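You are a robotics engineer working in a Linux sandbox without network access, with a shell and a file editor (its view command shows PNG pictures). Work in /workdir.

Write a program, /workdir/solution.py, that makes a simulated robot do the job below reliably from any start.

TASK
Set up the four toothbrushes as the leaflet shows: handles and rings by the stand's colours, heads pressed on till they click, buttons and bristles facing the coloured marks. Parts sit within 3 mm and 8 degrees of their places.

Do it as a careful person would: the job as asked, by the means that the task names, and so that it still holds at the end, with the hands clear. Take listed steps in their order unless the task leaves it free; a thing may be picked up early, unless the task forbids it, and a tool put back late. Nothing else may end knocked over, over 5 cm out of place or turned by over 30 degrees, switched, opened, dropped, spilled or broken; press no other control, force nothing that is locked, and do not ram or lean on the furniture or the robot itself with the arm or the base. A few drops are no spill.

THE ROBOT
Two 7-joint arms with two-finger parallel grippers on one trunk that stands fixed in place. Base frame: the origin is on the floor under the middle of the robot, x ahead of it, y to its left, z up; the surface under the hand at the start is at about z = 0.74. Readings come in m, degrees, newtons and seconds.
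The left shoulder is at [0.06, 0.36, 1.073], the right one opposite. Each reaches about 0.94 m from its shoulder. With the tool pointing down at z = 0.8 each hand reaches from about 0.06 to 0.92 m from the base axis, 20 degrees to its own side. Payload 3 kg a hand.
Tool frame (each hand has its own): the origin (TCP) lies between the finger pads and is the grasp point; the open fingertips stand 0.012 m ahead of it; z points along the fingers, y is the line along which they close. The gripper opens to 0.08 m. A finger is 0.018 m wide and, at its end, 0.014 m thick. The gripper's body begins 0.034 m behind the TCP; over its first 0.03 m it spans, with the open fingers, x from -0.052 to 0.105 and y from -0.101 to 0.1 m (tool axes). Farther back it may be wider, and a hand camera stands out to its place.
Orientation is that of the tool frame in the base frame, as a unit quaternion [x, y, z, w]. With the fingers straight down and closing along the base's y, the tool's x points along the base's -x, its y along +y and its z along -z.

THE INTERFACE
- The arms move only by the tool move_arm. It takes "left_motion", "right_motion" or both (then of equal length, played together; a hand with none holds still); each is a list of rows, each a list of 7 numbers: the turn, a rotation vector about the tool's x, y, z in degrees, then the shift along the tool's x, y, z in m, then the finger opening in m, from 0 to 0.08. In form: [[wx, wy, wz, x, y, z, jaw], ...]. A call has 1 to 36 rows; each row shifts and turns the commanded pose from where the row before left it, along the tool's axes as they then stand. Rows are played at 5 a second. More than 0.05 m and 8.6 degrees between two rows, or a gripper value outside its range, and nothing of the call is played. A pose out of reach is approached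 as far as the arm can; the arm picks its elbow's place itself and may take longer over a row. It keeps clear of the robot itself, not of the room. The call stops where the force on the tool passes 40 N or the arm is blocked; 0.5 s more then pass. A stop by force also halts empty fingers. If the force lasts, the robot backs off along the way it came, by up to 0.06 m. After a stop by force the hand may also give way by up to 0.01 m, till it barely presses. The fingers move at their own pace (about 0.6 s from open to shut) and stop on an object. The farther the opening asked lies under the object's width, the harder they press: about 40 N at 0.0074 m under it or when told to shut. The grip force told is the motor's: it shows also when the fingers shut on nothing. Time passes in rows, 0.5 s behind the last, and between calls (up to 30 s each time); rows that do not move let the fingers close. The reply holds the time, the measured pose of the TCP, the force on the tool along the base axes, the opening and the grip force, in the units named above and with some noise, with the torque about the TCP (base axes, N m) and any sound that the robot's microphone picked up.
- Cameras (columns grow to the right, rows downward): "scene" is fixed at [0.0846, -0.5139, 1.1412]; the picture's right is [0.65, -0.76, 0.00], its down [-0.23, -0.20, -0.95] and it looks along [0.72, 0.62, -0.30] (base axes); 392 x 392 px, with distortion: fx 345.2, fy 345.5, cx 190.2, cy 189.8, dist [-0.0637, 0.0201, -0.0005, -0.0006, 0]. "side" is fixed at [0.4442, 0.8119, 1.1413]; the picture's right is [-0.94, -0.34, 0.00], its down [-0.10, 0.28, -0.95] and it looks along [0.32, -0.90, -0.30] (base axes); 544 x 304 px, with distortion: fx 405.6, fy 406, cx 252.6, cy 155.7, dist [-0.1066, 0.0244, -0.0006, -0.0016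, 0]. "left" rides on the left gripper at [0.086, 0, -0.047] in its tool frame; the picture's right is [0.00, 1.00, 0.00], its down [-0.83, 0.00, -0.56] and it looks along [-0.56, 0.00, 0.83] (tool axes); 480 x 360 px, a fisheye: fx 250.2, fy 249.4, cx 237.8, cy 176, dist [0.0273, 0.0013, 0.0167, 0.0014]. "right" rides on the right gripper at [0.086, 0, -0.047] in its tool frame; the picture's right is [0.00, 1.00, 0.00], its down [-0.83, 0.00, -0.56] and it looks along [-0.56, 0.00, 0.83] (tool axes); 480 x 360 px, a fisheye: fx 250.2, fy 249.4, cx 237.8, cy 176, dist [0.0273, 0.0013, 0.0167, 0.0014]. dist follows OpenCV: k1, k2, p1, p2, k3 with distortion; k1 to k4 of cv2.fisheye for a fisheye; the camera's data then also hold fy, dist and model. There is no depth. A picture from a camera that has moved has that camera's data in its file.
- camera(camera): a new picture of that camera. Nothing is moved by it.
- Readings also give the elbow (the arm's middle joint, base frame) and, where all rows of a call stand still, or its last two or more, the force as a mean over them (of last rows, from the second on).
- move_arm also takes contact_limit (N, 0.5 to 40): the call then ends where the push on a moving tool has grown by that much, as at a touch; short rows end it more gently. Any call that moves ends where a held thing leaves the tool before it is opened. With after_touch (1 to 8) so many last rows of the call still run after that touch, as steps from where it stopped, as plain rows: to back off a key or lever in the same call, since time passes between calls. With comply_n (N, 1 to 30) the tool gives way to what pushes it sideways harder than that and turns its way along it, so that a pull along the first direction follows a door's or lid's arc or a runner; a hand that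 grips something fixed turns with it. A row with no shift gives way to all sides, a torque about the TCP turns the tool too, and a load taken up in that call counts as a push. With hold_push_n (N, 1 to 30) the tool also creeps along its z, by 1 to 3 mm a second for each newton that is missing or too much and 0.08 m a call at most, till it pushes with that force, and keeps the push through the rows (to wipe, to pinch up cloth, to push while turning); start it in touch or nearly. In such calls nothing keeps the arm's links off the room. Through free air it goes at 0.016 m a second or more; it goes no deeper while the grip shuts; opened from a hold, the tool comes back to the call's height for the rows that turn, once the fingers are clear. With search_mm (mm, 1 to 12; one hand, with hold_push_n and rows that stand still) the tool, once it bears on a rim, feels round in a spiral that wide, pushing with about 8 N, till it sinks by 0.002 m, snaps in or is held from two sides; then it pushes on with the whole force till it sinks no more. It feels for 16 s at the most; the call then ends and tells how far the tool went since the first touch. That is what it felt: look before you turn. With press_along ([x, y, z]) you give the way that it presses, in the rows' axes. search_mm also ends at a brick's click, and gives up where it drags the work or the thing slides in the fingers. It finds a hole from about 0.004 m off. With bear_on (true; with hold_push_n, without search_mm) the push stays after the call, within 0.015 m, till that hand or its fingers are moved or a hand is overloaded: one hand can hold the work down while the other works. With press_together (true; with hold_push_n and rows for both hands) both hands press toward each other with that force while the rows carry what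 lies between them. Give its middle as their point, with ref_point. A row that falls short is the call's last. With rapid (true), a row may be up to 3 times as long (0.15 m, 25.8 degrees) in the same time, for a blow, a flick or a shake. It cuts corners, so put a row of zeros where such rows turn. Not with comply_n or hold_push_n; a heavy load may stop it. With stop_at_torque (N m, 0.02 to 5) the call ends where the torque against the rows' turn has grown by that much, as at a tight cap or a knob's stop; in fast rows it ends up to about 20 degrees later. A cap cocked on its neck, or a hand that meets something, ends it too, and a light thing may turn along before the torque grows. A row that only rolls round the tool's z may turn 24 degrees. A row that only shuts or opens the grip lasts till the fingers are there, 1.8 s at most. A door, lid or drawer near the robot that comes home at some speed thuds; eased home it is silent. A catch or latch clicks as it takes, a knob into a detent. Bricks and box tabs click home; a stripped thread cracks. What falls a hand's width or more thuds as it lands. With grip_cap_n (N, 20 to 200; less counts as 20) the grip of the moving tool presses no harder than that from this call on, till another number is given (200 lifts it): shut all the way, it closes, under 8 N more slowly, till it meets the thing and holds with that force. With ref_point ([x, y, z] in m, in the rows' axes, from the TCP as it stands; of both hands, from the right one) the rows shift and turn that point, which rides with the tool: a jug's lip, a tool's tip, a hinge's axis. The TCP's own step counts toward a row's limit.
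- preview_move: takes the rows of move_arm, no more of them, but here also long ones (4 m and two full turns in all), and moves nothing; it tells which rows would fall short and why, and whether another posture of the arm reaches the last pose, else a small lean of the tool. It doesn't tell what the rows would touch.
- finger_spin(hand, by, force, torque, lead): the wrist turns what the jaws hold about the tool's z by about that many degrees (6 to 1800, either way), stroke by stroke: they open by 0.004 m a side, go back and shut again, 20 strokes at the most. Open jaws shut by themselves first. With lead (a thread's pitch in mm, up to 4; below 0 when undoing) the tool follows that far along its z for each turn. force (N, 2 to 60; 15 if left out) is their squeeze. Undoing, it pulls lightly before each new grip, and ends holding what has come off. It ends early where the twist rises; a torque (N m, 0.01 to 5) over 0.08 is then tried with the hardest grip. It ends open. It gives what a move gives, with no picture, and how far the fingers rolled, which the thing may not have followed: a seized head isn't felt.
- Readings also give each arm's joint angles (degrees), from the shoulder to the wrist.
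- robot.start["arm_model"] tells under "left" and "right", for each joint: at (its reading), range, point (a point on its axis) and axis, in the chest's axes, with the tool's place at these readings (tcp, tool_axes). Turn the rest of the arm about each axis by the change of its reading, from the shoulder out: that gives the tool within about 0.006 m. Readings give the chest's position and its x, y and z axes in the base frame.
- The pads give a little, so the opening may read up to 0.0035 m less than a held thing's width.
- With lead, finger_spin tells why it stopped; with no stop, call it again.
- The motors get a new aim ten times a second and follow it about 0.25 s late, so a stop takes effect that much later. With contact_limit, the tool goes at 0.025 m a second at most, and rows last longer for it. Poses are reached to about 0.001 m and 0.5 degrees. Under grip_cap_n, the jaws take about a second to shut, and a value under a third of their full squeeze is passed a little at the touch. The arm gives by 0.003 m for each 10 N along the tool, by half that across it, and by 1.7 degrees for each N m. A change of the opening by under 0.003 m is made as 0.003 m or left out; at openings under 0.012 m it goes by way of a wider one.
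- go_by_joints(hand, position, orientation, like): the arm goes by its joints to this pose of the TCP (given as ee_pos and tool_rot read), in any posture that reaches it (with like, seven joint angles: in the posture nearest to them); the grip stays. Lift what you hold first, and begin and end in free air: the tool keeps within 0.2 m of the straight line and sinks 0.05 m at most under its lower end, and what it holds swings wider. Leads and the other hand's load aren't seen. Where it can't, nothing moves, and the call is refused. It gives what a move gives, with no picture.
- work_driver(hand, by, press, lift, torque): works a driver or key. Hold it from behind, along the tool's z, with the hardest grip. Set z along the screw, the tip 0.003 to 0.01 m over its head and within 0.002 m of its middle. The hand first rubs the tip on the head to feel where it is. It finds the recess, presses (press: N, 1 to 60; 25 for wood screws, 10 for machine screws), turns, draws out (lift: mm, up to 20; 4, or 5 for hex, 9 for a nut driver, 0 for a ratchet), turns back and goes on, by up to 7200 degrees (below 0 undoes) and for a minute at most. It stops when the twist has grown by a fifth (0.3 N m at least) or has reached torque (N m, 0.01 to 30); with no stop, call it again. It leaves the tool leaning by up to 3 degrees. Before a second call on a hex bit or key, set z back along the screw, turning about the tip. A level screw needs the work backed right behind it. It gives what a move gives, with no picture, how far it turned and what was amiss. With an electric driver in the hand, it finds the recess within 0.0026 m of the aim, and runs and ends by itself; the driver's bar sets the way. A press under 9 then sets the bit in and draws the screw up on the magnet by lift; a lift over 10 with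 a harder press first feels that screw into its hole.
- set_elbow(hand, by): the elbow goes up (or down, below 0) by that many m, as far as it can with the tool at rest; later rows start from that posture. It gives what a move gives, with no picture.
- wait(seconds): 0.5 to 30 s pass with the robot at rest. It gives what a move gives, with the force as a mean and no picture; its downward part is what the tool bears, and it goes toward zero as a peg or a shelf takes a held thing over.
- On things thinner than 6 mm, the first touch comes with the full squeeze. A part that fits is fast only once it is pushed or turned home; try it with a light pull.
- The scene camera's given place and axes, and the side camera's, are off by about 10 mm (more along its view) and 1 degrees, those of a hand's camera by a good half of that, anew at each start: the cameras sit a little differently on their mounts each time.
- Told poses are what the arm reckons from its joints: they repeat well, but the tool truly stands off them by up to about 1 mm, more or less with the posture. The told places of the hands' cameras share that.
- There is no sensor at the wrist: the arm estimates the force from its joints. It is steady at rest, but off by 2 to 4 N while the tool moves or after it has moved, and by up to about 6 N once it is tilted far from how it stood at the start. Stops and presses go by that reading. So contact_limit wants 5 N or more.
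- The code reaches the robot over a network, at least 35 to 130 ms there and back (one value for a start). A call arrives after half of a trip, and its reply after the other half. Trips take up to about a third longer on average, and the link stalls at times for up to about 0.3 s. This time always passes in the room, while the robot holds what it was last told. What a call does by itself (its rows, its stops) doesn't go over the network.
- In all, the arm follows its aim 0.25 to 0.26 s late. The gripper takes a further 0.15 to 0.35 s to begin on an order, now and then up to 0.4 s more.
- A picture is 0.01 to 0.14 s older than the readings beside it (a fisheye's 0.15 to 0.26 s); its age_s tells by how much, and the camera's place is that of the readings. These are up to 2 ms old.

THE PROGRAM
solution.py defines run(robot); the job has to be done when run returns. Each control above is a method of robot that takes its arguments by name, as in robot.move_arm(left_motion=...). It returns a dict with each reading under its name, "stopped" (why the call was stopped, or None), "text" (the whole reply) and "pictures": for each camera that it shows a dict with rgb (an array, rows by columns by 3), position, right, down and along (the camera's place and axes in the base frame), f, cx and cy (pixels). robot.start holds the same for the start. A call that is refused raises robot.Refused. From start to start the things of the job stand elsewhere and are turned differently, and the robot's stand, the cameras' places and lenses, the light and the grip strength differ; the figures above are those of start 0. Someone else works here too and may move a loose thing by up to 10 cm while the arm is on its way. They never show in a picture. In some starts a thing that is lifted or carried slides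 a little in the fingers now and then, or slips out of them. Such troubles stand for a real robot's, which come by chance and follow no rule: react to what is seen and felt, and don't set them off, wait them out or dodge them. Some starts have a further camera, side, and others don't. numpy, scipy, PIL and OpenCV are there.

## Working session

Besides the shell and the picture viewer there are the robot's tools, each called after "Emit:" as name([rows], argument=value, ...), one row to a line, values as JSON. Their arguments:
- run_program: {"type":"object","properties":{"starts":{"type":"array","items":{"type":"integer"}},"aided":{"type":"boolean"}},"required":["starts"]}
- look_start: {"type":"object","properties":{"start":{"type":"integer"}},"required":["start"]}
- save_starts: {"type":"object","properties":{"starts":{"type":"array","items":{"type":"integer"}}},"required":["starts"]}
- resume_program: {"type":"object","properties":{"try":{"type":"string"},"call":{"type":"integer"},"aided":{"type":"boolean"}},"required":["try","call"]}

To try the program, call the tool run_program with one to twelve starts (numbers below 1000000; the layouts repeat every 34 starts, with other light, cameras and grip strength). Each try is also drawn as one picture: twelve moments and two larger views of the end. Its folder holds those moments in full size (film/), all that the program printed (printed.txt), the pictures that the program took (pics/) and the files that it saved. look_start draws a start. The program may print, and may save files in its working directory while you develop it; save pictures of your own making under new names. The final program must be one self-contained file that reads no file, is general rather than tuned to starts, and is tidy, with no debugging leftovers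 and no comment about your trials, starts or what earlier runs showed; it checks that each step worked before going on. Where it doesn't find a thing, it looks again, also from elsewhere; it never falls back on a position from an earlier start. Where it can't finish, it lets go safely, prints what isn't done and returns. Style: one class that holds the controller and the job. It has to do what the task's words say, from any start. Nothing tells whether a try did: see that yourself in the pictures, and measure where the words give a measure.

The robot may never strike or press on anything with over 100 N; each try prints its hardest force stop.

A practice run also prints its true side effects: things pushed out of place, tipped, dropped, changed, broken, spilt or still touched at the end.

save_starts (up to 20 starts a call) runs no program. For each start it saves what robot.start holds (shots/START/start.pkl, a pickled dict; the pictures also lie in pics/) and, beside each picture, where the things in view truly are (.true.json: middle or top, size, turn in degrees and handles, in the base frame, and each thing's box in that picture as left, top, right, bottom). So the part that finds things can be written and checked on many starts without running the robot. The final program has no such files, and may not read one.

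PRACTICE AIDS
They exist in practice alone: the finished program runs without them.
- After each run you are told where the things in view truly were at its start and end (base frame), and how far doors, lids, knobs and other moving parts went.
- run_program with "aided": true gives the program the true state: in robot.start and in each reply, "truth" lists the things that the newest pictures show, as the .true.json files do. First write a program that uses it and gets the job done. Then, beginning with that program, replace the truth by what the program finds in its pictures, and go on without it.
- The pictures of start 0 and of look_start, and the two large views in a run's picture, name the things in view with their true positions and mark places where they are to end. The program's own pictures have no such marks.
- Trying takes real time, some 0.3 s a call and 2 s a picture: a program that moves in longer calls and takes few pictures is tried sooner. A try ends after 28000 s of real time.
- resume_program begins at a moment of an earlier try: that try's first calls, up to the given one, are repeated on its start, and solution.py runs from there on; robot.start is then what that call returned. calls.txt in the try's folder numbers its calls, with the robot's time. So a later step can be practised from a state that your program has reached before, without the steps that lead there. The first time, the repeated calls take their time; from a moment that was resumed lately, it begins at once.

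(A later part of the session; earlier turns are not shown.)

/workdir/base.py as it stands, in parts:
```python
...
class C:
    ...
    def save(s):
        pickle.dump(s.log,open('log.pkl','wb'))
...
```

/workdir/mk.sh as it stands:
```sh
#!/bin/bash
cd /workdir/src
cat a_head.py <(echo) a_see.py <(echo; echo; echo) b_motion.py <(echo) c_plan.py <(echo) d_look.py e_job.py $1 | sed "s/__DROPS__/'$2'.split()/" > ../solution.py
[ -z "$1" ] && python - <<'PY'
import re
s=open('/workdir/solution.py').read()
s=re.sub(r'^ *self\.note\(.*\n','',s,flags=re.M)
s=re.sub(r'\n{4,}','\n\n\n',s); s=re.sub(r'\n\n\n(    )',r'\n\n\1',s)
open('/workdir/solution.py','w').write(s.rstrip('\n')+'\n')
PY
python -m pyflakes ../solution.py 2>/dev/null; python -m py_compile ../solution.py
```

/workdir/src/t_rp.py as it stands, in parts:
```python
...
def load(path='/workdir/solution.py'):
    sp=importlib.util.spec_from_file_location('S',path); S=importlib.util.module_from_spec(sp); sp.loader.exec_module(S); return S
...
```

Emit:
run_program(starts=[1022,1019,1023,1000,1003], aided=true)

```text
start 1022: the program ran to its end; ended at 1475 s after 1003 calls; force stops 0; side effects: none; picture: runs/047_start1022/film.png
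truly, at the start (base frame, m): blue toothbrush handle middle [0.601, 0.293, 0.828], turned -86.0 degrees; blue marker ring middle [0.619, -0.157, 0.768], turned -70.0 degrees; green toothbrush handle middle [0.732, 0.491, 0.828], turned -112.0 degrees; green marker ring middle [0.585, -0.063, 0.768], turned -70.0 degrees; pink toothbrush handle middle [0.633, 0.434, 0.828], turned -68.0 degrees; pink marker ring middle [0.636, -0.204, 0.768], turned -70.0 degrees; orange toothbrush handle middle [0.666, 0.267, 0.828], turned -127.0 degrees; orange marker ring middle [0.602, -0.11, 0.768], turned -70.0 degrees; brush head middle [0.635, -0.044, 0.79], turned -90.0 degrees; brush head middle [0.653, -0.092, 0.79], turned -55.0 degrees; brush head middle [0.67, -0.138, 0.79], turned -70.0 degrees; brush head middle [0.688, -0.186, 0.79], turned -40.0 degrees; brush head board middle [0.637, -0.124, 0.754], turned -70.0 degrees
truly, at the end (base frame, m): blue toothbrush handle middle [0.787, 0.187, 0.835], turned -88.0 degrees; blue marker ring middle [0.787, 0.187, 0.9], turned -83.0 degrees; green toothbrush handle middle [0.787, 0.129, 0.835], turned -89.0 degrees; green marker ring middle [0.786, 0.129, 0.9], turned -128.0 degrees; pink toothbrush handle middle [0.787, 0.071, 0.835], turned -90.0 degrees; pink marker ring middle [0.787, 0.071, 0.9], turned -65.0 degrees; orange toothbrush handle middle [0.786, 0.014, 0.835], turned -90.0 degrees; orange marker ring middle [0.786, 0.014, 0.9], turned -73.0 degrees; brush head middle [0.785, 0.187, 0.94], turned -91.0 degrees; brush head middle [0.785, 0.129, 0.94], turned -92.0 degrees; brush head middle [0.785, 0.071, 0.94], turned -90.0 degrees; brush head middle [0.785, 0.014, 0.94], turned -90.0 degrees
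Looking again: the pink handle has slipped out of the fingers.
Looking again: the green ring has slipped out of the fingers.
Looking again: staged.
Looking again: the head for the pink handle has slipped out of the fingers.
All four toothbrushes are set up.
moves 16 ['TROUBLE the pink handle has slipped out of the fingers', 'TROUBLE the green ring has slipped out of the fingers', 'TROUBLE staged', 'TROUBLE the head for the pink handle has slipped out of the finge']

start 1019: the program ran to its end; ended at 2247 s after 1487 calls; force stops 0; side effects: none; picture: runs/047_start1019/film.png
truly, at the start (base frame, m): blue toothbrush handle middle [0.768, 0.334, 0.828], turned -95.0 degrees; blue marker ring middle [0.707, -0.149, 0.768], turned -103.0 degrees; green toothbrush handle middle [0.93, 0.425, 0.828], turned -93.0 degrees; green marker ring middle [0.729, -0.051, 0.768], turned -103.0 degrees; pink toothbrush handle middle [0.761, 0.421, 0.828], turned -100.0 degrees; pink marker ring middle [0.696, -0.198, 0.768], turned -103.0 degrees; orange toothbrush handle middle [0.835, 0.299, 0.828], turned -120.0 degrees; orange marker ring middle [0.718, -0.1, 0.768], turned -103.0 degrees; brush head middle [0.782, -0.063, 0.79], turned -123.0 degrees; brush head middle [0.771, -0.112, 0.79], turned -88.0 degrees; brush head middle [0.76, -0.161, 0.79], turned -103.0 degrees; brush head middle [0.749, -0.21, 0.79], turned -73.0 degrees; brush head board middle [0.74, -0.131, 0.754], turned -103.0 degrees; toothbrush charging stand middle [0.878, 0.1, 0.755], turned -90.0 degrees
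truly, at the end (base frame, m): blue toothbrush handle middle [0.886, 0.187, 0.835], turned -89.0 degrees; blue marker ring middle [0.886, 0.187, 0.9], turned -91.0 degrees; green toothbrush handle middle [0.886, 0.129, 0.835], turned -90.0 degrees; green marker ring middle [0.886, 0.129, 0.9], turned -91.0 degrees; pink toothbrush handle middle [0.887, 0.071, 0.835], turned -89.0 degrees; pink marker ring middle [0.887, 0.071, 0.9], turned -87.0 degrees; orange toothbrush handle middle [0.886, 0.013, 0.835], turned -89.0 degrees; orange marker ring middle [0.886, 0.014, 0.9], turned -100.0 degrees; brush head middle [0.884, 0.187, 0.94], turned -86.0 degrees; brush head middle [0.885, 0.071, 0.94], turned -87.0 degrees; brush head middle [0.884, 0.128, 0.94], turned -86.0 degrees; brush head middle [0.884, 0.013, 0.94], turned -89.0 degrees
Looking again: the green handle has slipped out of the fingers.
Looking again: the green handle is not to be seen or not to be reached.
Looking again: the green ring has slipped out of the fingers.
Looking again: the head for the pink handle has slipped out of the fingers.
Looking again: staged.
All four toothbrushes are set up.
moves 23 ['TROUBLE the green handle has slipped out of the fingers', 'TROUBLE the green handle is not to be seen or not to be reached', 'TROUBLE the green ring has slipped out of the fingers', 'TROUBLE the head for the pink handle has slipped out of the finge', 'TROUBLE staged']

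start 1023: the program ran to its end; ended at 1584 s after 1079 calls; force stops 0; side effects: none; picture: runs/047_start1023/film.png
truly, at the start (base frame, m): blue toothbrush handle middle [0.594, 0.117, 0.828], turned -93.0 degrees; blue marker ring middle [0.747, -0.338, 0.768], turned -70.0 degrees; green toothbrush handle middle [0.937, 0.234, 0.828], turned -118.0 degrees; green marker ring middle [0.712, -0.244, 0.768], turned -70.0 degrees; pink toothbrush handle middle [0.789, 0.302, 0.828], turned -55.0 degrees; pink marker ring middle [0.764, -0.385, 0.768], turned -70.0 degrees; orange toothbrush handle middle [0.83, 0.155, 0.828], turned -91.0 degrees; orange marker ring middle [0.73, -0.291, 0.768], turned -70.0 degrees; brush head middle [0.763, -0.225, 0.79], turned -90.0 degrees; brush head middle [0.781, -0.272, 0.79], turned -55.0 degrees; brush head middle [0.798, -0.319, 0.79], turned -70.0 degrees; brush head middle [0.816, -0.367, 0.79], turned -40.0 degrees
truly, at the end (base frame, m): blue toothbrush handle middle [0.786, 0.036, 0.835], turned -89.0 degrees; blue marker ring middle [0.787, 0.036, 0.9], turned -78.0 degrees; green toothbrush handle middle [0.786, -0.021, 0.835], turned -90.0 degrees; green marker ring middle [0.786, -0.021, 0.9], turned -38.0 degrees; pink toothbrush handle middle [0.787, -0.079, 0.835], turned -91.0 degrees; pink marker ring middle [0.786, -0.079, 0.9], turned -70.0 degrees; orange toothbrush handle middle [0.787, -0.137, 0.835], turned -91.0 degrees; orange marker ring middle [0.787, -0.137, 0.9], turned -68.0 degrees; brush head middle [0.785, 0.036, 0.94], turned -88.0 degrees; brush head middle [0.785, -0.021, 0.94], turned -90.0 degrees; brush head middle [0.785, -0.079, 0.94], turned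 -88.0 degrees; brush head middle [0.785, -0.137, 0.94], turned -91.0 degrees
Looking again: the blue handle has slipped out of the fingers.
Looking again: the green ring has slipped out of the fingers.
Looking again: the head for the blue handle has slipped out of the fingers.
Looking again: staged.
All four toothbrushes are set up.
moves 18 ['TROUBLE the blue handle has slipped out of the fingers', 'TROUBLE the green ring has slipped out of the fingers', 'TROUBLE the head for the blue handle has slipped out of the finge', 'TROUBLE staged']

start 1000: the program ran to its end; ended at 1268 s after 947 calls; force stops 0; side effects: none; picture: runs/047_start1000/film.png
truly, at the start (base frame, m): blue toothbrush handle middle [0.622, 0.193, 0.828], turned -53.0 degrees; blue marker ring middle [0.689, -0.266, 0.768], turned -78.0 degrees; green toothbrush handle middle [0.924, 0.309, 0.828], turned -87.0 degrees; green marker ring middle [0.668, -0.168, 0.768], turned -78.0 degrees; pink toothbrush handle middle [0.759, 0.334, 0.828], turned -63.0 degrees; pink marker ring middle [0.699, -0.315, 0.768], turned -78.0 degrees; orange toothbrush handle middle [0.824, 0.317, 0.828], turned -71.0 degrees; orange marker ring middle [0.678, -0.217, 0.768], turned -78.0 degrees; brush head middle [0.721, -0.156, 0.79], turned -98.0 degrees; brush head middle [0.731, -0.206, 0.79], turned -63.0 degrees; brush head middle [0.742, -0.254, 0.79], turned -78.0 degrees; brush head middle [0.753, -0.304, 0.79], turned -48.0 degrees; brush head board middle [0.711, -0.236, 0.754], turned -78.0 degrees; toothbrush charging stand middle [0.828, 0.05, 0.755], turned -90.0 degrees
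truly, at the end (base frame, m): blue toothbrush handle middle [0.837, 0.137, 0.835], turned -91.0 degrees; blue marker ring middle [0.837, 0.137, 0.9], turned -74.0 degrees; green toothbrush handle middle [0.837, 0.078, 0.835], turned -90.0 degrees; green marker ring middle [0.837, 0.078, 0.9], turned -66.0 degrees; pink toothbrush handle middle [0.836, 0.021, 0.835], turned -88.0 degrees; pink marker ring middle [0.836, 0.021, 0.9], turned -91.0 degrees; orange toothbrush handle middle [0.837, -0.037, 0.835], turned -90.0 degrees; orange marker ring middle [0.837, -0.037, 0.9], turned -85.0 degrees; brush head middle [0.835, 0.137, 0.94], turned -90.0 degrees; brush head middle [0.835, 0.078, 0.94], turned -90.0 degrees; brush head middle [0.834, 0.021, 0.94], turned -89.0 degrees; brush head middle [0.835, -0.037, 0.94], turned -90.0 degrees
Looking again: the blue handle has slipped out of the fingers.
Looking again: the orange ring has slipped out of the fingers.
Looking again: the head for the orange handle has slipped out of the fingers.
Looking again: staged.
All four toothbrushes are set up.
moves 17 ['TROUBLE the blue handle has slipped out of the fingers', 'TROUBLE the orange ring has slipped out of the fingers', 'TROUBLE the head for the orange handle has slipped out of the fin', 'TROUBLE staged']

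start 1003: the program ran to its end; ended at 1701 s after 1158 calls; force stops 0; side effects: none; picture: runs/047_start1003/film.png
truly, at the start (base frame, m): blue toothbrush handle middle [0.601, 0.064, 0.828], turned -68.0 degrees; blue marker ring middle [0.759, -0.353, 0.768], turned -72.0 degrees; green toothbrush handle middle [0.891, 0.258, 0.828], turned -105.0 degrees; green marker ring middle [0.727, -0.258, 0.768], turned -72.0 degrees; pink toothbrush handle middle [0.61, 0.27, 0.828], turned -49.0 degrees; pink marker ring middle [0.775, -0.4, 0.768], turned -72.0 degrees; orange toothbrush handle middle [0.713, 0.219, 0.828], turned -110.0 degrees; orange marker ring middle [0.743, -0.305, 0.768], turned -72.0 degrees; brush head middle [0.779, -0.24, 0.79], turned -92.0 degrees; brush head middle [0.795, -0.289, 0.79], turned -57.0 degrees; brush head middle [0.81, -0.336, 0.79], turned -72.0 degrees; brush head middle [0.827, -0.384, 0.79], turned -42.0 degrees; brush head board middle [0.778, -0.32, 0.754], turned -72.0 degrees
truly, at the end (base frame, m): blue toothbrush handle middle [0.787, 0.037, 0.835], turned -93.0 degrees; blue marker ring middle [0.787, 0.037, 0.9], turned -79.0 degrees; green toothbrush handle middle [0.786, -0.021, 0.835], turned -90.0 degrees; green marker ring middle [0.786, -0.02, 0.9], turned -89.0 degrees; pink toothbrush handle middle [0.787, -0.079, 0.835], turned -90.0 degrees; pink marker ring middle [0.786, -0.079, 0.9], turned -66.0 degrees; orange toothbrush handle middle [0.787, -0.137, 0.835], turned -90.0 degrees; orange marker ring middle [0.787, -0.138, 0.9], turned -76.0 degrees; brush head middle [0.785, -0.021, 0.94], turned -90.0 degrees; brush head middle [0.785, 0.036, 0.94],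 turned -90.0 degrees; brush head middle [0.785, -0.079, 0.94], turned -91.0 degrees; brush head middle [0.785, -0.137, 0.94], turned -90.0 degrees
Looking again: the orange handle has slipped out of the fingers.
Looking again: the orange ring has slipped out of the fingers.
Looking again: the head for the green handle has slipped out of the fingers.
Looking again: staged.
All four toothbrushes are set up.
moves 18 ['TROUBLE the orange handle has slipped out of the fingers', 'TROUBLE the orange ring has slipped out of the fingers', 'TROUBLE the head for the green handle has slipped out of the fing', 'TROUBLE staged']
```

```bash
cd /workdir && ./mk.sh && python tidy.py; cp solution.py old/final_v6.py; grep -n 'note(\|pickle\|open(\|truth' solution.py; diff old/final_v5.py solution.py | grep '^>' | cut -c1-125
```

```text
unused top: ['__init__']
attrs never read: {'white'}
> def on_table(point):
>     return np.r_[point[:2], TABLE]
> 
> 
> def slab_balls(slab, radius, inset):
>     x, y = np.meshgrid(*[np.linspace(-1, 1, 1 + int(0.8 * s / radius)) * (s / 2 - inset) for s in slab.size[:2]])
>         distances = np.maximum(np.linalg.norm(chosen[:, :3] - eye(view), axis=1) - chosen[:, 3], 0.005)
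>         radii = view.focal[0] * 1.08 * chosen[:, 3] / distances
>         """Balls that fill all that stands on the table; a part that went missing in the stand may still be there."""
>         parts = [part for part in self.parts if not any(part is other for other in leave_out)]
>         balls = [part_balls(part.kind, part.foot, part.axes) for part in parts if part.foot is not None]
>             balls += [part_balls(part.kind, part.near, self.stand.axes) for part in parts
>                       if part.foot is None and part.near is not None and covers(self.stand, part.near)]
>             balls += [slab_balls(slab, radius, inset) for slab, radius, inset in
>                       ((self.stand, .012, .0105), (self.board, .012, .009), (self.leaflet, .022, .013)) if slab]
>         spots = [on_table(self.stand.top + self.stand.axes @ [x, y, 0])
>         endwise = abs(axes[1, 2]) > 0.9
>         if not endwise:
>             turn = unit(np.cross(axes[:, 2], axes[:, 2] * [1, 0, 1])) * np.arcsin(abs(axes[1, 2]))
>             axes = Rotation.from_rotvec(turn).as_matrix() @ axes
>                       opening=move.opening, endwise=endwise)
>         A lying head may also be taken by its two ends. Each move lists the movable parts that are in its way.
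>         grasps = list(product(shape.holds, turns, ODD_TILTS, shifts))
>         if part.kind == "head" and abs(along[2]) < 0.25:
>             grasps += product([shape.length / 2], (90, 270), ODD_TILTS, (0, -.006, .006))
>         height, turn, tilt, shift = np.transpose(grasps)
>         skew = np.arcsin(np.minimum(np.abs(R[:, :, 1] @ along), 0.999))
>         endwise = skew > 1.2
>                  & ((skew < 0.2) | endwise | (swing_gap > shape.width * 0.6)))
>         balls, own = with_shadows(balls, part.foot), part_balls(part.kind, part.foot, part.axes)
>             gaps = np.minimum(self.gaps(at, opening, balls), self.gaps(at, opening, own) + 0.003 * endwise)
>             cost += self.crowding(part, gaps) + 3 * skew + 100 * np.abs(shift)
>         slant = 90 if held.endwise else np.degrees(np.arctan2(held.axes[0, 2], -held.axes[2, 2]))
>         """Locates a part. If it is missing, fallen or troublesome, closer looks are taken and added to the views."""
>             if self.is_seated(part) or (is_upright(part) and not part.setbacks):
>             part.near = on_table(part.foot + part.axes[:, 2] * KINDS[part.kind].length / 2)
>             part.foot = part.foot if is_upright(part) else None
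>         spots = [] if part.near is None else [on_table(part.near) + 0.03 * UP]
>         """Updates the places of the stand with what is seated in it, of the board and of the leaflet."""
>         sights, former, seated = self.sights(views), self.stand, list(filter(self.is_seated, self.parts))
>         stands = [fit_stand(sights, guess, 0.003) for guess in (former, find_stand(sights)) if guess]
>         self.stand = max(filter(None, stands), key=lambda stand: stand.support, default=former)
>         turn = self.stand.axes @ former.axes.T
>         for part in seated:
>             part.foot, part.axes = self.stand.top + turn @ (part.foot - former.top), turn @ part.axes
>         part, across = held.part, view.R[:, 0 if held.endwise else 1]
>         p, R = self.pose(hand)
>         hold, shape = self.hold_of(move, p, R), KINDS[part.kind]
>         if not 0.5 < self.now[hand + "_width"] / (shape.length if hold.endwise else shape.width) < 2.2:
>         self.held = hold
>             rider.foot = rider.near = None
>             self.glide(hand, p + (shape.depth + 0.01) * UP, step=0.006)
>             held.part.near, held.part.foot, self.held = on_table(self.pose(held.hand)[0]), None, None
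>             self.slide(hand, on_table(self.pose(hand)[0]), step=0.005, contact_limit=7)
```

Emit:
run_program(starts=[1024,1025,1026,1027,1028,1029,1030,1031,1032,1033,1050,1051])

```text
start 1024: the program ran to its end; ended at 745 s after 598 calls; force stops 0; side effects: none; picture: runs/048_start1024/film.png
truly, at the start (base frame, m): blue toothbrush handle middle [0.716, 0.182, 0.828], turned -82.0 degrees; blue marker ring middle [0.644, -0.231, 0.768], turned -86.0 degrees; green toothbrush handle middle [0.936, 0.3, 0.828], turned -98.0 degrees; green marker ring middle [0.638, -0.131, 0.768], turned -86.0 degrees; pink toothbrush handle middle [0.746, 0.372, 0.828], turned -94.0 degrees; pink marker ring middle [0.647, -0.281, 0.768], turned -86.0 degrees; orange toothbrush handle middle [0.777, 0.194, 0.828], turned -73.0 degrees; orange marker ring middle [0.641, -0.181, 0.768], turned -86.0 degrees; brush head middle [0.692, -0.127, 0.79], turned -106.0 degrees; brush head middle [0.695, -0.178, 0.79], turned -71.0 degrees; brush head middle [0.698, -0.227, 0.79], turned -86.0 degrees; brush head middle [0.702, -0.278, 0.79], turned -56.0 degrees; brush head board middle [0.671, -0.204, 0.754], turned -86.0 degrees; toothbrush charging stand middle [0.828, 0.0, 0.755], turned -90.0 degrees
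truly, at the end (base frame, m): blue toothbrush handle middle [0.836, 0.086, 0.835], turned -90.0 degrees; blue marker ring middle [0.836, 0.086, 0.9], turned -87.0 degrees; green toothbrush handle middle [0.836, 0.03, 0.835], turned -90.0 degrees; green marker ring middle [0.836, 0.029, 0.9], turned -52.0 degrees; pink toothbrush handle middle [0.837, -0.029, 0.835], turned -91.0 degrees; pink marker ring middle [0.837, -0.029, 0.9], turned -87.0 degrees; orange toothbrush handle middle [0.836, -0.087, 0.835], turned -88.0 degrees; orange marker ring middle [0.836, -0.087, 0.9], turned -83.0 degrees; brush head middle [0.835, 0.086, 0.94], turned -90.0 degrees; brush head middle [0.835, 0.03, 0.94], turned -90.0 degrees; brush head middle [0.835, -0.029, 0.94], turned -90.0 degrees; brush head middle [0.835, -0.087, 0.94], turned -89.0 degrees
All four toothbrushes are set up.

start 1025: the program ran to its end; ended at 2883 s after 1755 calls; force stops 0; side effects: none; picture: runs/048_start1025/film.png
truly, at the start (base frame, m): blue toothbrush handle middle [0.726, 0.299, 0.828], turned -70.0 degrees; blue marker ring middle [0.751, -0.303, 0.768], turned -57.0 degrees; green toothbrush handle middle [0.76, 0.364, 0.828], turned -140.0 degrees; green marker ring middle [0.697, -0.219, 0.768], turned -57.0 degrees; pink toothbrush handle middle [0.704, 0.424, 0.828], turned -43.0 degrees; pink marker ring middle [0.778, -0.345, 0.768], turned -57.0 degrees; orange toothbrush handle middle [0.737, 0.228, 0.828], turned -70.0 degrees; orange marker ring middle [0.724, -0.261, 0.768], turned -57.0 degrees; brush head middle [0.742, -0.189, 0.79], turned -77.0 degrees; brush head middle [0.77, -0.232, 0.79], turned -42.0 degrees; brush head middle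 [0.797, -0.274, 0.79], turned -57.0 degrees; brush head middle [0.825, -0.316, 0.79], turned -27.0 degrees; brush head board middle [0.761, -0.267, 0.754], turned -57.0 degrees; toothbrush charging stand middle [0.778, 0.05, 0.755], turned -90.0 degrees
truly, at the end (base frame, m): blue toothbrush handle middle [0.787, 0.137, 0.835], turned -91.0 degrees; blue marker ring middle [0.786, 0.137, 0.9], turned -66.0 degrees; green toothbrush handle middle [0.787, 0.079, 0.835], turned -90.0 degrees; green marker ring middle [0.787, 0.08, 0.9], turned -42.0 degrees; pink toothbrush handle middle [0.786, 0.021, 0.835], turned -91.0 degrees; pink marker ring middle [0.786, 0.021, 0.9], turned -62.0 degrees; orange toothbrush handle middle [0.786, -0.037, 0.835], turned -88.0 degrees; orange marker ring middle [0.786, -0.037, 0.9], turned -60.0 degrees; brush head middle [0.785, 0.137, 0.94], turned -91.0 degrees; brush head middle [0.785, 0.079, 0.94], turned -90.0 degrees; brush head middle [0.745, 0.097, 0.777], turned 41.0 degrees; brush head middle [0.785, -0.037, 0.94], turned -89.0 degrees
Looking again: the head for the blue handle has slipped out of the fingers.
Looking again: the head for the pink handle has slipped out of the fingers.
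Looking again: the head for the pink handle is not to be seen or not to be reached.
Looking again: the head for the pink handle is not to be seen or not to be reached.
Looking again: the head for the pink handle is not where it was.
Looking again: the head for the pink handle is not to be seen or not to be reached.
Looking again: the head for the pink handle is not to be seen or not to be reached.
Not done: head for the pink handle.

start 1026: the program ran to its end; ended at 1016 s after 804 calls; force stops 0; side effects: none; picture: runs/048_start1026/film.png
truly, at the start (base frame, m): blue toothbrush handle middle [0.774, 0.297, 0.828], turned -45.0 degrees; blue marker ring middle [0.737, -0.255, 0.768], turned -77.0 degrees; green toothbrush handle middle [0.98, 0.417, 0.828], turned -115.0 degrees; green marker ring middle [0.714, -0.157, 0.768], turned -77.0 degrees; pink toothbrush handle middle [0.785, 0.387, 0.828], turned -48.0 degrees; pink marker ring middle [0.749, -0.303, 0.768], turned -77.0 degrees; orange toothbrush handle middle [0.722, 0.228, 0.828], turned -135.0 degrees; orange marker ring middle [0.726, -0.206, 0.768], turned -77.0 degrees; brush head middle [0.767, -0.144, 0.79], turned -97.0 degrees; brush head middle [0.779, -0.194, 0.79], turned -62.0 degrees; brush head middle [0.79, -0.242, 0.79], turned -77.0 degrees; brush head middle [0.802, -0.292, 0.79], turned -47.0 degrees; brush head board middle [0.759, -0.224, 0.754], turned -77.0 degrees
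truly, at the end (base frame, m): blue toothbrush handle middle [0.837, 0.187, 0.835], turned -91.0 degrees; blue marker ring middle [0.837, 0.187, 0.9], turned -52.0 degrees; green toothbrush handle middle [0.837, 0.129, 0.835], turned -89.0 degrees; green marker ring middle [0.837, 0.129, 0.9], turned -63.0 degrees; pink toothbrush handle middle [0.836, 0.072, 0.835], turned -90.0 degrees; pink marker ring middle [0.836, 0.071, 0.9], turned -77.0 degrees; orange toothbrush handle middle [0.836, 0.014, 0.835], turned -89.0 degrees; orange marker ring middle [0.836, 0.014, 0.9], turned -78.0 degrees; brush head middle [0.835, 0.187, 0.94], turned -90.0 degrees; brush head middle [0.835, 0.129, 0.94], turned -90.0 degrees; brush head middle [0.835, 0.072, 0.94], turned -91.0 degrees; brush head middle [0.835, 0.014, 0.94], turned -90.0 degrees
All four toothbrushes are set up.

start 1027: the program ran to its end; ended at 889 s after 673 calls; force stops 1, the hardest at 44 N; side effects: none; picture: runs/048_start1027/film.png
truly, at the start (base frame, m): blue toothbrush handle middle [0.743, 0.177, 0.828], turned -30.0 degrees; blue marker ring middle [0.608, -0.212, 0.768], turned -89.0 degrees; green toothbrush handle middle [0.864, 0.374, 0.828], turned -134.0 degrees; green marker ring middle [0.606, -0.112, 0.768], turned -89.0 degrees; pink toothbrush handle middle [0.602, 0.217, 0.828], turned -83.0 degrees; pink marker ring middle [0.609, -0.262, 0.768], turned -89.0 degrees; orange toothbrush handle middle [0.886, 0.201, 0.828], turned -131.0 degrees; orange marker ring middle [0.607, -0.162, 0.768], turned -89.0 degrees; brush head middle [0.66, -0.111, 0.79], turned -109.0 degrees; brush head middle [0.661, -0.162, 0.79], turned -74.0 degrees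; brush head middle [0.662, -0.211, 0.79], turned -89.0 degrees; brush head middle [0.663, -0.262, 0.79], turned -59.0 degrees; brush head board middle [0.635, -0.187, 0.754], turned -89.0 degrees; toothbrush charging stand middle [0.778, 0.0, 0.755], turned -90.0 degrees; leaflet middle [0.952, -0.082, 0.873], turned -84.0 degrees
truly, at the end (base frame, m): blue toothbrush handle middle [0.786, 0.087, 0.835], turned -91.0 degrees; blue marker ring middle [0.786, 0.086, 0.9], turned -93.0 degrees; green toothbrush handle middle [0.786, 0.029, 0.835], turned -89.0 degrees; green marker ring middle [0.786, 0.029, 0.9], turned -60.0 degrees; pink toothbrush handle middle [0.786, -0.03, 0.835], turned -91.0 degrees; pink marker ring middle [0.786, -0.029, 0.9], turned -94.0 degrees; orange toothbrush handle middle [0.787, -0.087, 0.835], turned -91.0 degrees; orange marker ring middle [0.787, -0.087, 0.9], turned -85.0 degrees; brush head middle [0.784, 0.087, 0.94], turned -90.0 degrees; brush head middle [0.784, 0.029, 0.94], turned -90.0 degrees; brush head middle [0.785, -0.03, 0.94], turned -90.0 degrees; brush head middle [0.785, -0.087, 0.94], turned -91.0 degrees
Looking again: the arm was stopped on its way.
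All four toothbrushes are set up.

start 1028: the program ran to its end; ended at 883 s after 695 calls; force stops 0; side effects: none; picture: runs/048_start1028/film.png
truly, at the start (base frame, m): blue toothbrush handle middle [0.695, 0.359, 0.828], turned -64.0 degrees; blue marker ring middle [0.714, -0.178, 0.768], turned -116.0 degrees; green toothbrush handle middle [0.837, 0.453, 0.828], turned -147.0 degrees; green marker ring middle [0.757, -0.088, 0.768], turned -116.0 degrees; pink toothbrush handle middle [0.775, 0.377, 0.828], turned -46.0 degrees; pink marker ring middle [0.692, -0.223, 0.768], turned -116.0 degrees; orange toothbrush handle middle [0.952, 0.288, 0.828], turned -132.0 degrees; orange marker ring middle [0.735, -0.133, 0.768], turned -116.0 degrees; brush head middle [0.806, -0.111, 0.79], turned -136.0 degrees; brush head middle [0.784, -0.157, 0.79], turned -101.0 degrees; brush head middle [0.763, -0.202, 0.79], turned -116.0 degrees; brush head middle [0.741, -0.248, 0.79], turned -86.0 degrees; brush head board middle [0.75, -0.168, 0.754], turned -116.0 degrees
truly, at the end (base frame, m): blue toothbrush handle middle [0.836, 0.237, 0.835], turned -91.0 degrees; blue marker ring middle [0.836, 0.237, 0.9], turned -91.0 degrees; green toothbrush handle middle [0.836, 0.179, 0.835], turned -90.0 degrees; green marker ring middle [0.836, 0.179, 0.9], turned -98.0 degrees; pink toothbrush handle middle [0.837, 0.121, 0.835], turned -93.0 degrees; pink marker ring middle [0.837, 0.121, 0.9], turned -95.0 degrees; orange toothbrush handle middle [0.837, 0.063, 0.835], turned -89.0 degrees; orange marker ring middle [0.837, 0.063, 0.9], turned -101.0 degrees; brush head middle [0.835, 0.237, 0.94], turned -90.0 degrees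; brush head middle [0.834, 0.179, 0.94], turned -89.0 degrees; brush head middle [0.835, 0.121, 0.94], turned -91.0 degrees; brush head middle [0.835, 0.063, 0.94], turned -90.0 degrees
All four toothbrushes are set up.

start 1029: the program ran to its end; ended at 753 s after 588 calls; force stops 0; side effects: none; picture: runs/048_start1029/film.png
truly, at the start (base frame, m): blue toothbrush handle middle [0.705, 0.22, 0.828], turned -40.0 degrees; blue marker ring middle [0.689, -0.295, 0.768], turned -115.0 degrees; green toothbrush handle middle [0.736, 0.329, 0.828], turned -108.0 degrees; green marker ring middle [0.731, -0.205, 0.768], turned -115.0 degrees; pink toothbrush handle middle [0.611, 0.304, 0.828], turned -80.0 degrees; pink marker ring middle [0.669, -0.341, 0.768], turned -115.0 degrees; orange toothbrush handle middle [0.794, 0.229, 0.828], turned -115.0 degrees; orange marker ring middle [0.71, -0.25, 0.768], turned -115.0 degrees; brush head middle [0.781, -0.227, 0.79], turned -135.0 degrees; brush head middle [0.759, -0.273, 0.79], turned -100.0 degrees; brush head middle [0.739, -0.318, 0.79], turned -115.0 degrees; brush head middle [0.718, -0.364, 0.79], turned -85.0 degrees; brush head board middle [0.725, -0.284, 0.754], turned -115.0 degrees; toothbrush charging stand middle [0.778, 0.05, 0.755], turned -90.0 degrees
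truly, at the end (base frame, m): blue toothbrush handle middle [0.786, 0.138, 0.835], turned -91.0 degrees; blue marker ring middle [0.786, 0.138, 0.9], turned -76.0 degrees; green toothbrush handle middle [0.787, 0.079, 0.835], turned -92.0 degrees; green marker ring middle [0.787, 0.079, 0.9], turned -94.0 degrees; pink toothbrush handle middle [0.787, 0.021, 0.835], turned -89.0 degrees; pink marker ring middle [0.787, 0.021, 0.9], turned -95.0 degrees; orange toothbrush handle middle [0.786, -0.037, 0.835], turned -90.0 degrees; orange marker ring middle [0.786, -0.037, 0.9], turned -83.0 degrees; brush head middle [0.784, 0.138, 0.94], turned -91.0 degrees; brush head middle [0.785, 0.079, 0.94], turned -92.0 degrees; brush head middle [0.785, 0.021, 0.94], turned -92.0 degrees; brush head middle [0.785, -0.037, 0.94], turned -91.0 degrees
All four toothbrushes are set up.

start 1030: the program ran to its end; ended at 840 s after 639 calls; force stops 0; side effects: none; picture: runs/048_start1030/film.png
truly, at the start (base frame, m): blue toothbrush handle middle [0.717, 0.378, 0.828], turned -66.0 degrees; blue marker ring middle [0.75, -0.204, 0.768], turned -61.0 degrees; green toothbrush handle middle [0.831, 0.483, 0.828], turned -108.0 degrees; green marker ring middle [0.701, -0.117, 0.768], turned -61.0 degrees; pink toothbrush handle middle [0.819, 0.412, 0.828], turned -54.0 degrees; pink marker ring middle [0.774, -0.247, 0.768], turned -61.0 degrees; orange toothbrush handle middle [0.913, 0.284, 0.828], turned -85.0 degrees; orange marker ring middle [0.726, -0.16, 0.768], turned -61.0 degrees; brush head middle [0.748, -0.089, 0.79], turned -81.0 degrees; brush head middle [0.773, -0.134, 0.79], turned -46.0 degrees; brush head middle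 [0.797, -0.177, 0.79], turned -61.0 degrees; brush head middle [0.822, -0.222, 0.79], turned -31.0 degrees; brush head board middle [0.762, -0.168, 0.754], turned -61.0 degrees; toothbrush charging stand middle [0.778, 0.1, 0.755], turned -90.0 degrees
truly, at the end (base frame, m): blue toothbrush handle middle [0.787, 0.186, 0.835], turned -90.0 degrees; blue marker ring middle [0.787, 0.186, 0.9], turned -81.0 degrees; green toothbrush handle middle [0.787, 0.129, 0.835], turned -93.0 degrees; green marker ring middle [0.787, 0.129, 0.9], turned -49.0 degrees; pink toothbrush handle middle [0.787, 0.071, 0.835], turned -90.0 degrees; pink marker ring middle [0.787, 0.071, 0.9], turned -71.0 degrees; orange toothbrush handle middle [0.786, 0.013, 0.835], turned -91.0 degrees; orange marker ring middle [0.786, 0.014, 0.9], turned -91.0 degrees; brush head middle [0.785, 0.186, 0.94], turned -89.0 degrees; brush head middle [0.785, 0.129, 0.94], turned -92.0 degrees; brush head middle [0.785, 0.071, 0.94], turned -91.0 degrees; brush head middle [0.784, 0.013, 0.94], turned -89.0 degrees
All four toothbrushes are set up.

start 1031: the program ran to its end; ended at 1032 s after 767 calls; force stops 0; side effects: none; picture: runs/048_start1031/film.png
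truly, at the start (base frame, m): blue toothbrush handle middle [0.724, 0.283, 0.828], turned -81.0 degrees; blue marker ring middle [0.615, -0.25, 0.768], turned -110.0 degrees; green toothbrush handle middle [0.797, 0.388, 0.828], turned -102.0 degrees; green marker ring middle [0.649, -0.156, 0.768], turned -110.0 degrees; pink toothbrush handle middle [0.606, 0.392, 0.828], turned -82.0 degrees; pink marker ring middle [0.598, -0.297, 0.768], turned -110.0 degrees; orange toothbrush handle middle [0.755, 0.22, 0.828], turned -121.0 degrees; orange marker ring middle [0.632, -0.203, 0.768], turned -110.0 degrees; brush head middle [0.701, -0.174, 0.79], turned -130.0 degrees; brush head middle [0.683, -0.222, 0.79], turned -95.0 degrees; brush head middle [0.666, -0.268, 0.79], turned -110.0 degrees; brush head middle [0.649, -0.316, 0.79], turned -80.0 degrees; brush head board middle [0.65, -0.236, 0.754], turned -110.0 degrees; toothbrush charging stand middle [0.778, 0.05, 0.755], turned -90.0 degrees
truly, at the end (base frame, m): blue toothbrush handle middle [0.787, 0.137, 0.835], turned -90.0 degrees; blue marker ring middle [0.787, 0.137, 0.9], turned -96.0 degrees; green toothbrush handle middle [0.786, 0.078, 0.835], turned -90.0 degrees; green marker ring middle [0.785, 0.078, 0.9], turned -86.0 degrees; pink toothbrush handle middle [0.787, 0.021, 0.835], turned -92.0 degrees; pink marker ring middle [0.787, 0.021, 0.9], turned -88.0 degrees; orange toothbrush handle middle [0.787, -0.037, 0.835], turned -90.0 degrees; orange marker ring middle [0.787, -0.037, 0.9], turned -66.0 degrees; brush head middle [0.785, 0.137, 0.94], turned -89.0 degrees; brush head middle [0.784, 0.078, 0.94], turned -89.0 degrees; brush head middle [0.785, 0.021, 0.94],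 turned -90.0 degrees; brush head middle [0.785, -0.037, 0.94], turned -91.0 degrees
Looking again: the green handle has slipped out of the fingers.
All four toothbrushes are set up.

start 1032: the program ran to its end; ended at 996 s after 741 calls; force stops 0; side effects: none; picture: runs/048_start1032/film.png
truly, at the start (base frame, m): blue toothbrush handle middle [0.721, 0.37, 0.828], turned -31.0 degrees; blue marker ring middle [0.698, -0.147, 0.768], turned -88.0 degrees; green toothbrush handle middle [0.96, 0.486, 0.828], turned -96.0 degrees; green marker ring middle [0.695, -0.047, 0.768], turned -88.0 degrees; pink toothbrush handle middle [0.808, 0.461, 0.828], turned -90.0 degrees; pink marker ring middle [0.699, -0.197, 0.768], turned -88.0 degrees; orange toothbrush handle middle [0.749, 0.25, 0.828], turned -97.0 degrees; orange marker ring middle [0.696, -0.097, 0.768], turned -88.0 degrees; brush head middle [0.749, -0.045, 0.79], turned -108.0 degrees; brush head middle [0.751, -0.096, 0.79], turned -73.0 degrees; brush head middle [0.752, -0.145, 0.79], turned -88.0 degrees; brush head middle [0.753, -0.196, 0.79], turned -58.0 degrees; toothbrush charging stand middle [0.828, 0.15, 0.755], turned -90.0 degrees
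truly, at the end (base frame, m): blue toothbrush handle middle [0.836, 0.237, 0.835], turned -89.0 degrees; blue marker ring middle [0.836, 0.238, 0.9], turned -83.0 degrees; green toothbrush handle middle [0.837, 0.179, 0.835], turned -92.0 degrees; green marker ring middle [0.837, 0.179, 0.9], turned -83.0 degrees; pink toothbrush handle middle [0.837, 0.12, 0.835], turned -89.0 degrees; pink marker ring middle [0.837, 0.12, 0.9], turned -86.0 degrees; orange toothbrush handle middle [0.836, 0.063, 0.835], turned -90.0 degrees; orange marker ring middle [0.837, 0.063, 0.9], turned -74.0 degrees; brush head middle [0.834, 0.237, 0.94], turned -90.0 degrees; brush head middle [0.835, 0.179, 0.94], turned -91.0 degrees; brush head middle [0.835, 0.12, 0.94], turned -89.0 degrees; brush head middle [0.835, 0.063, 0.94], turned -91.0 degrees
Looking again: the blue handle has slipped out of the fingers.
All four toothbrushes are set up.

start 1033: the program ran to its end; ended at 900 s after 667 calls; force stops 0; side effects: none; picture: runs/048_start1033/film.png
truly, at the start (base frame, m): blue toothbrush handle middle [0.776, 0.282, 0.828], turned -57.0 degrees; blue marker ring middle [0.622, -0.238, 0.768], turned -94.0 degrees; green toothbrush handle middle [0.898, 0.463, 0.828], turned -163.0 degrees; green marker ring middle [0.628, -0.138, 0.768], turned -94.0 degrees; pink toothbrush handle middle [0.702, 0.468, 0.828], turned -88.0 degrees; pink marker ring middle [0.618, -0.288, 0.768], turned -94.0 degrees; orange toothbrush handle middle [0.834, 0.279, 0.828], turned -133.0 degrees; orange marker ring middle [0.625, -0.188, 0.768], turned -94.0 degrees; brush head middle [0.683, -0.141, 0.79], turned -114.0 degrees; brush head middle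 [0.679, -0.192, 0.79], turned -79.0 degrees; brush head middle [0.676, -0.241, 0.79], turned -94.0 degrees; brush head middle [0.673, -0.292, 0.79], turned -64.0 degrees; brush head board middle [0.651, -0.215, 0.754], turned -94.0 degrees; toothbrush charging stand middle [0.778, 0.1, 0.755], turned -90.0 degrees
truly, at the end (base frame, m): blue toothbrush handle middle [0.787, 0.187, 0.835], turned -91.0 degrees; blue marker ring middle [0.787, 0.187, 0.9], turned -89.0 degrees; green toothbrush handle middle [0.787, 0.129, 0.835], turned -90.0 degrees; green marker ring middle [0.786, 0.129, 0.9], turned -107.0 degrees; pink toothbrush handle middle [0.787, 0.071, 0.835], turned -90.0 degrees; pink marker ring middle [0.787, 0.07, 0.9], turned -88.0 degrees; orange toothbrush handle middle [0.787, 0.013, 0.835], turned -90.0 degrees; orange marker ring middle [0.787, 0.013, 0.9], turned -80.0 degrees; brush head middle [0.785, 0.187, 0.94], turned -90.0 degrees; brush head middle [0.785, 0.129, 0.94], turned -90.0 degrees; brush head middle [0.785, 0.071, 0.94], turned -91.0 degrees; brush head middle [0.785, 0.013, 0.94], turned -90.0 degrees
All four toothbrushes are set up.

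start 1050: the program ran to its end; ended at 1295 s after 878 calls; force stops 0; side effects: none; picture: runs/048_start1050/film.png
truly, at the start (base frame, m): blue toothbrush handle middle [0.624, 0.157, 0.828], turned -95.0 degrees; blue marker ring middle [0.699, -0.246, 0.768], turned -122.0 degrees; green toothbrush handle middle [0.69, 0.289, 0.828], turned -163.0 degrees; green marker ring middle [0.751, -0.16, 0.768], turned -122.0 degrees; pink toothbrush handle middle [0.579, 0.3, 0.828], turned -101.0 degrees; pink marker ring middle [0.673, -0.288, 0.768], turned -122.0 degrees; orange toothbrush handle middle [0.875, 0.223, 0.828], turned -94.0 degrees; orange marker ring middle [0.725, -0.203, 0.768], turned -122.0 degrees; brush head middle [0.798, -0.188, 0.79], turned -142.0 degrees; brush head middle [0.771, -0.232, 0.79], turned -107.0 degrees; brush head middle [0.745, -0.274, 0.79], turned -122.0 degrees; brush head middle [0.719, -0.318, 0.79], turned -92.0 degrees; brush head board middle [0.736, -0.239, 0.754], turned -122.0 degrees; toothbrush charging stand middle [0.778, 0.05, 0.755], turned -90.0 degrees
truly, at the end (base frame, m): blue toothbrush handle middle [0.787, 0.137, 0.835], turned -91.0 degrees; blue marker ring middle [0.787, 0.136, 0.9], turned -119.0 degrees; green toothbrush handle middle [0.786, 0.078, 0.835], turned -89.0 degrees; green marker ring middle [0.786, 0.078, 0.9], turned -111.0 degrees; pink toothbrush handle middle [0.786, 0.02, 0.835], turned -90.0 degrees; pink marker ring middle [0.786, 0.02, 0.9], turned -106.0 degrees; orange toothbrush handle middle [0.786, -0.037, 0.835], turned -89.0 degrees; orange marker ring middle [0.786, -0.037, 0.9], turned -86.0 degrees; brush head middle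 [0.784, 0.078, 0.94], turned -88.0 degrees; brush head middle [0.785, 0.137, 0.94], turned -89.0 degrees; brush head middle [0.784, 0.02, 0.94], turned -90.0 degrees; brush head middle [0.784, -0.037, 0.94], turned -90.0 degrees
Looking again: the pink handle has slipped out of the fingers.
Looking again: the head for the green handle has slipped out of the fingers.
All four toothbrushes are set up.

start 1051: the program ran to its end; ended at 812 s after 612 calls; force stops 0; side effects: none; picture: runs/048_start1051/film.png
truly, at the start (base frame, m): blue toothbrush handle middle [0.745, 0.15, 0.828], turned -99.0 degrees; blue marker ring middle [0.674, -0.304, 0.768], turned -74.0 degrees; green toothbrush handle middle [0.747, 0.385, 0.828], turned -103.0 degrees; green marker ring middle [0.646, -0.208, 0.768], turned -74.0 degrees; pink toothbrush handle middle [0.811, 0.35, 0.828], turned -107.0 degrees; pink marker ring middle [0.687, -0.352, 0.768], turned -74.0 degrees; orange toothbrush handle middle [0.753, 0.235, 0.828], turned -128.0 degrees; orange marker ring middle [0.66, -0.256, 0.768], turned -74.0 degrees; brush head middle [0.699, -0.192, 0.79], turned -94.0 degrees; brush head middle [0.712, -0.241, 0.79], turned -59.0 degrees; brush head middle [0.726, -0.289, 0.79], turned -74.0 degrees; brush head middle [0.74, -0.338, 0.79], turned -44.0 degrees; brush head board middle [0.694, -0.272, 0.754], turned -74.0 degrees
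truly, at the end (base frame, m): blue toothbrush handle middle [0.837, 0.087, 0.835], turned -91.0 degrees; blue marker ring middle [0.837, 0.087, 0.9], turned -119.0 degrees; green toothbrush handle middle [0.837, 0.03, 0.835], turned -90.0 degrees; green marker ring middle [0.837, 0.03, 0.9], turned -21.0 degrees; pink toothbrush handle middle [0.836, -0.028, 0.835], turned -91.0 degrees; pink marker ring middle [0.836, -0.028, 0.9], turned -63.0 degrees; orange toothbrush handle middle [0.836, -0.087, 0.835], turned -87.0 degrees; orange marker ring middle [0.836, -0.087, 0.9], turned -59.0 degrees; brush head middle [0.835, 0.087, 0.94], turned -91.0 degrees; brush head middle [0.835, 0.029, 0.94], turned -90.0 degrees; brush head middle [0.835, -0.028, 0.94], turned -91.0 degrees; brush head middle [0.835, -0.087, 0.94], turned -89.0 degrees
All four toothbrushes are set up.
```

```bash
cd /workdir; python - <<'E'
import glob,json,re,os
from PIL import Image, ImageDraw
def L(run):
    fs=sorted(glob.glob(run+'/pics/*.json'),key=lambda f:int(re.match(r'\d+',os.path.basename(f)).group()))
    return [(os.path.basename(f)[:-5],json.load(open(f))) for f in fs]
run='runs/048_start1027'; A=L(run)
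idx=[i for i,(n,j) in enumerate(A) if abs(j['position'][0]-.4635)<.004 and abs(j['position'][1]-.42)<.005]
i=idx[1]; print([(n,j['position'],j['along']) for n,j in A[i-4:i+1]])
calls=open(run+'/calls.txt').read().split('\n'); cam=[k for k,l in enumerate(calls) if l.endswith('camera')]
k=cam[len([1 for n,_ in A[:i] if not n.startswith('000')])]; print('\n'.join(calls[k-22:k+1]))
W=Image.new('RGB',(1440,720))
for c,(n,j) in enumerate(A[i-2:i+1]):
    im=Image.open(f'{run}/pics/{n}.png').convert('RGB'); ImageDraw.Draw(im).text((5,5),'1027 '+n,fill='yellow'); W.paste(im,(c*480,0))
run='runs/048_start1025'; B=L(run)[-120:]
import numpy as np
B.sort(key=lambda e:np.linalg.norm(np.array(e[1]['position'])-[.745,.097,.777])); seen=[]
for n,j in B:
    if len(seen)<3 and all(np.linalg.norm(np.array(j['position'])-q)>.03 for q in seen):
        im=Image.open(f'{run}/pics/{n}.png').convert('RGB'); ImageDraw.Draw(im).text((5,5),'1025 '+n,fill='yellow'); W.paste(im,(len(seen)*480,360)); seen.append(np.array(j['position']))
W.save('v1027.png')
E
```

```text
[('094_left', [0.897, 0.3622, 0.9955], [0.0955, -0.0265, -0.9951]), ('104_left', [0.78, 0.0247, 1.0382], [0.257, 0.0764, -0.9634]), ('111_left', [0.6276, 0.021, 1.0085], [0.0008, 0.2138, -0.9769]), ('114_left', [0.6248, 0.019, 1.0082], [0.0098, 0.2291, -0.9734]), ('126_left', [0.4639, 0.4197, 1.1474], [0.5611, -0.0021, -0.8277])]
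83 147.5 s go_by_joints
84 148.5 s move_arm
85 149.5 s wait
86 149.6 s camera
87 150.9 s move_arm
88 152.9 s move_arm
89 155.4 s go_by_joints
90 156.3 s move_arm
91 157.4 s wait
92 157.4 s camera
93 158.3 s move_arm
94 159.3 s wait
95 159.4 s camera
96 160.6 s move_arm
97 161.7 s move_arm
98 163.5 s move_arm
99 164.9 s move_arm
100 166.1 s move_arm
101 166.8 s move_arm
102 169.1 s go_by_joints
103 171.0 s go_by_joints
104 172.1 s wait
105 172.1 s camera
```

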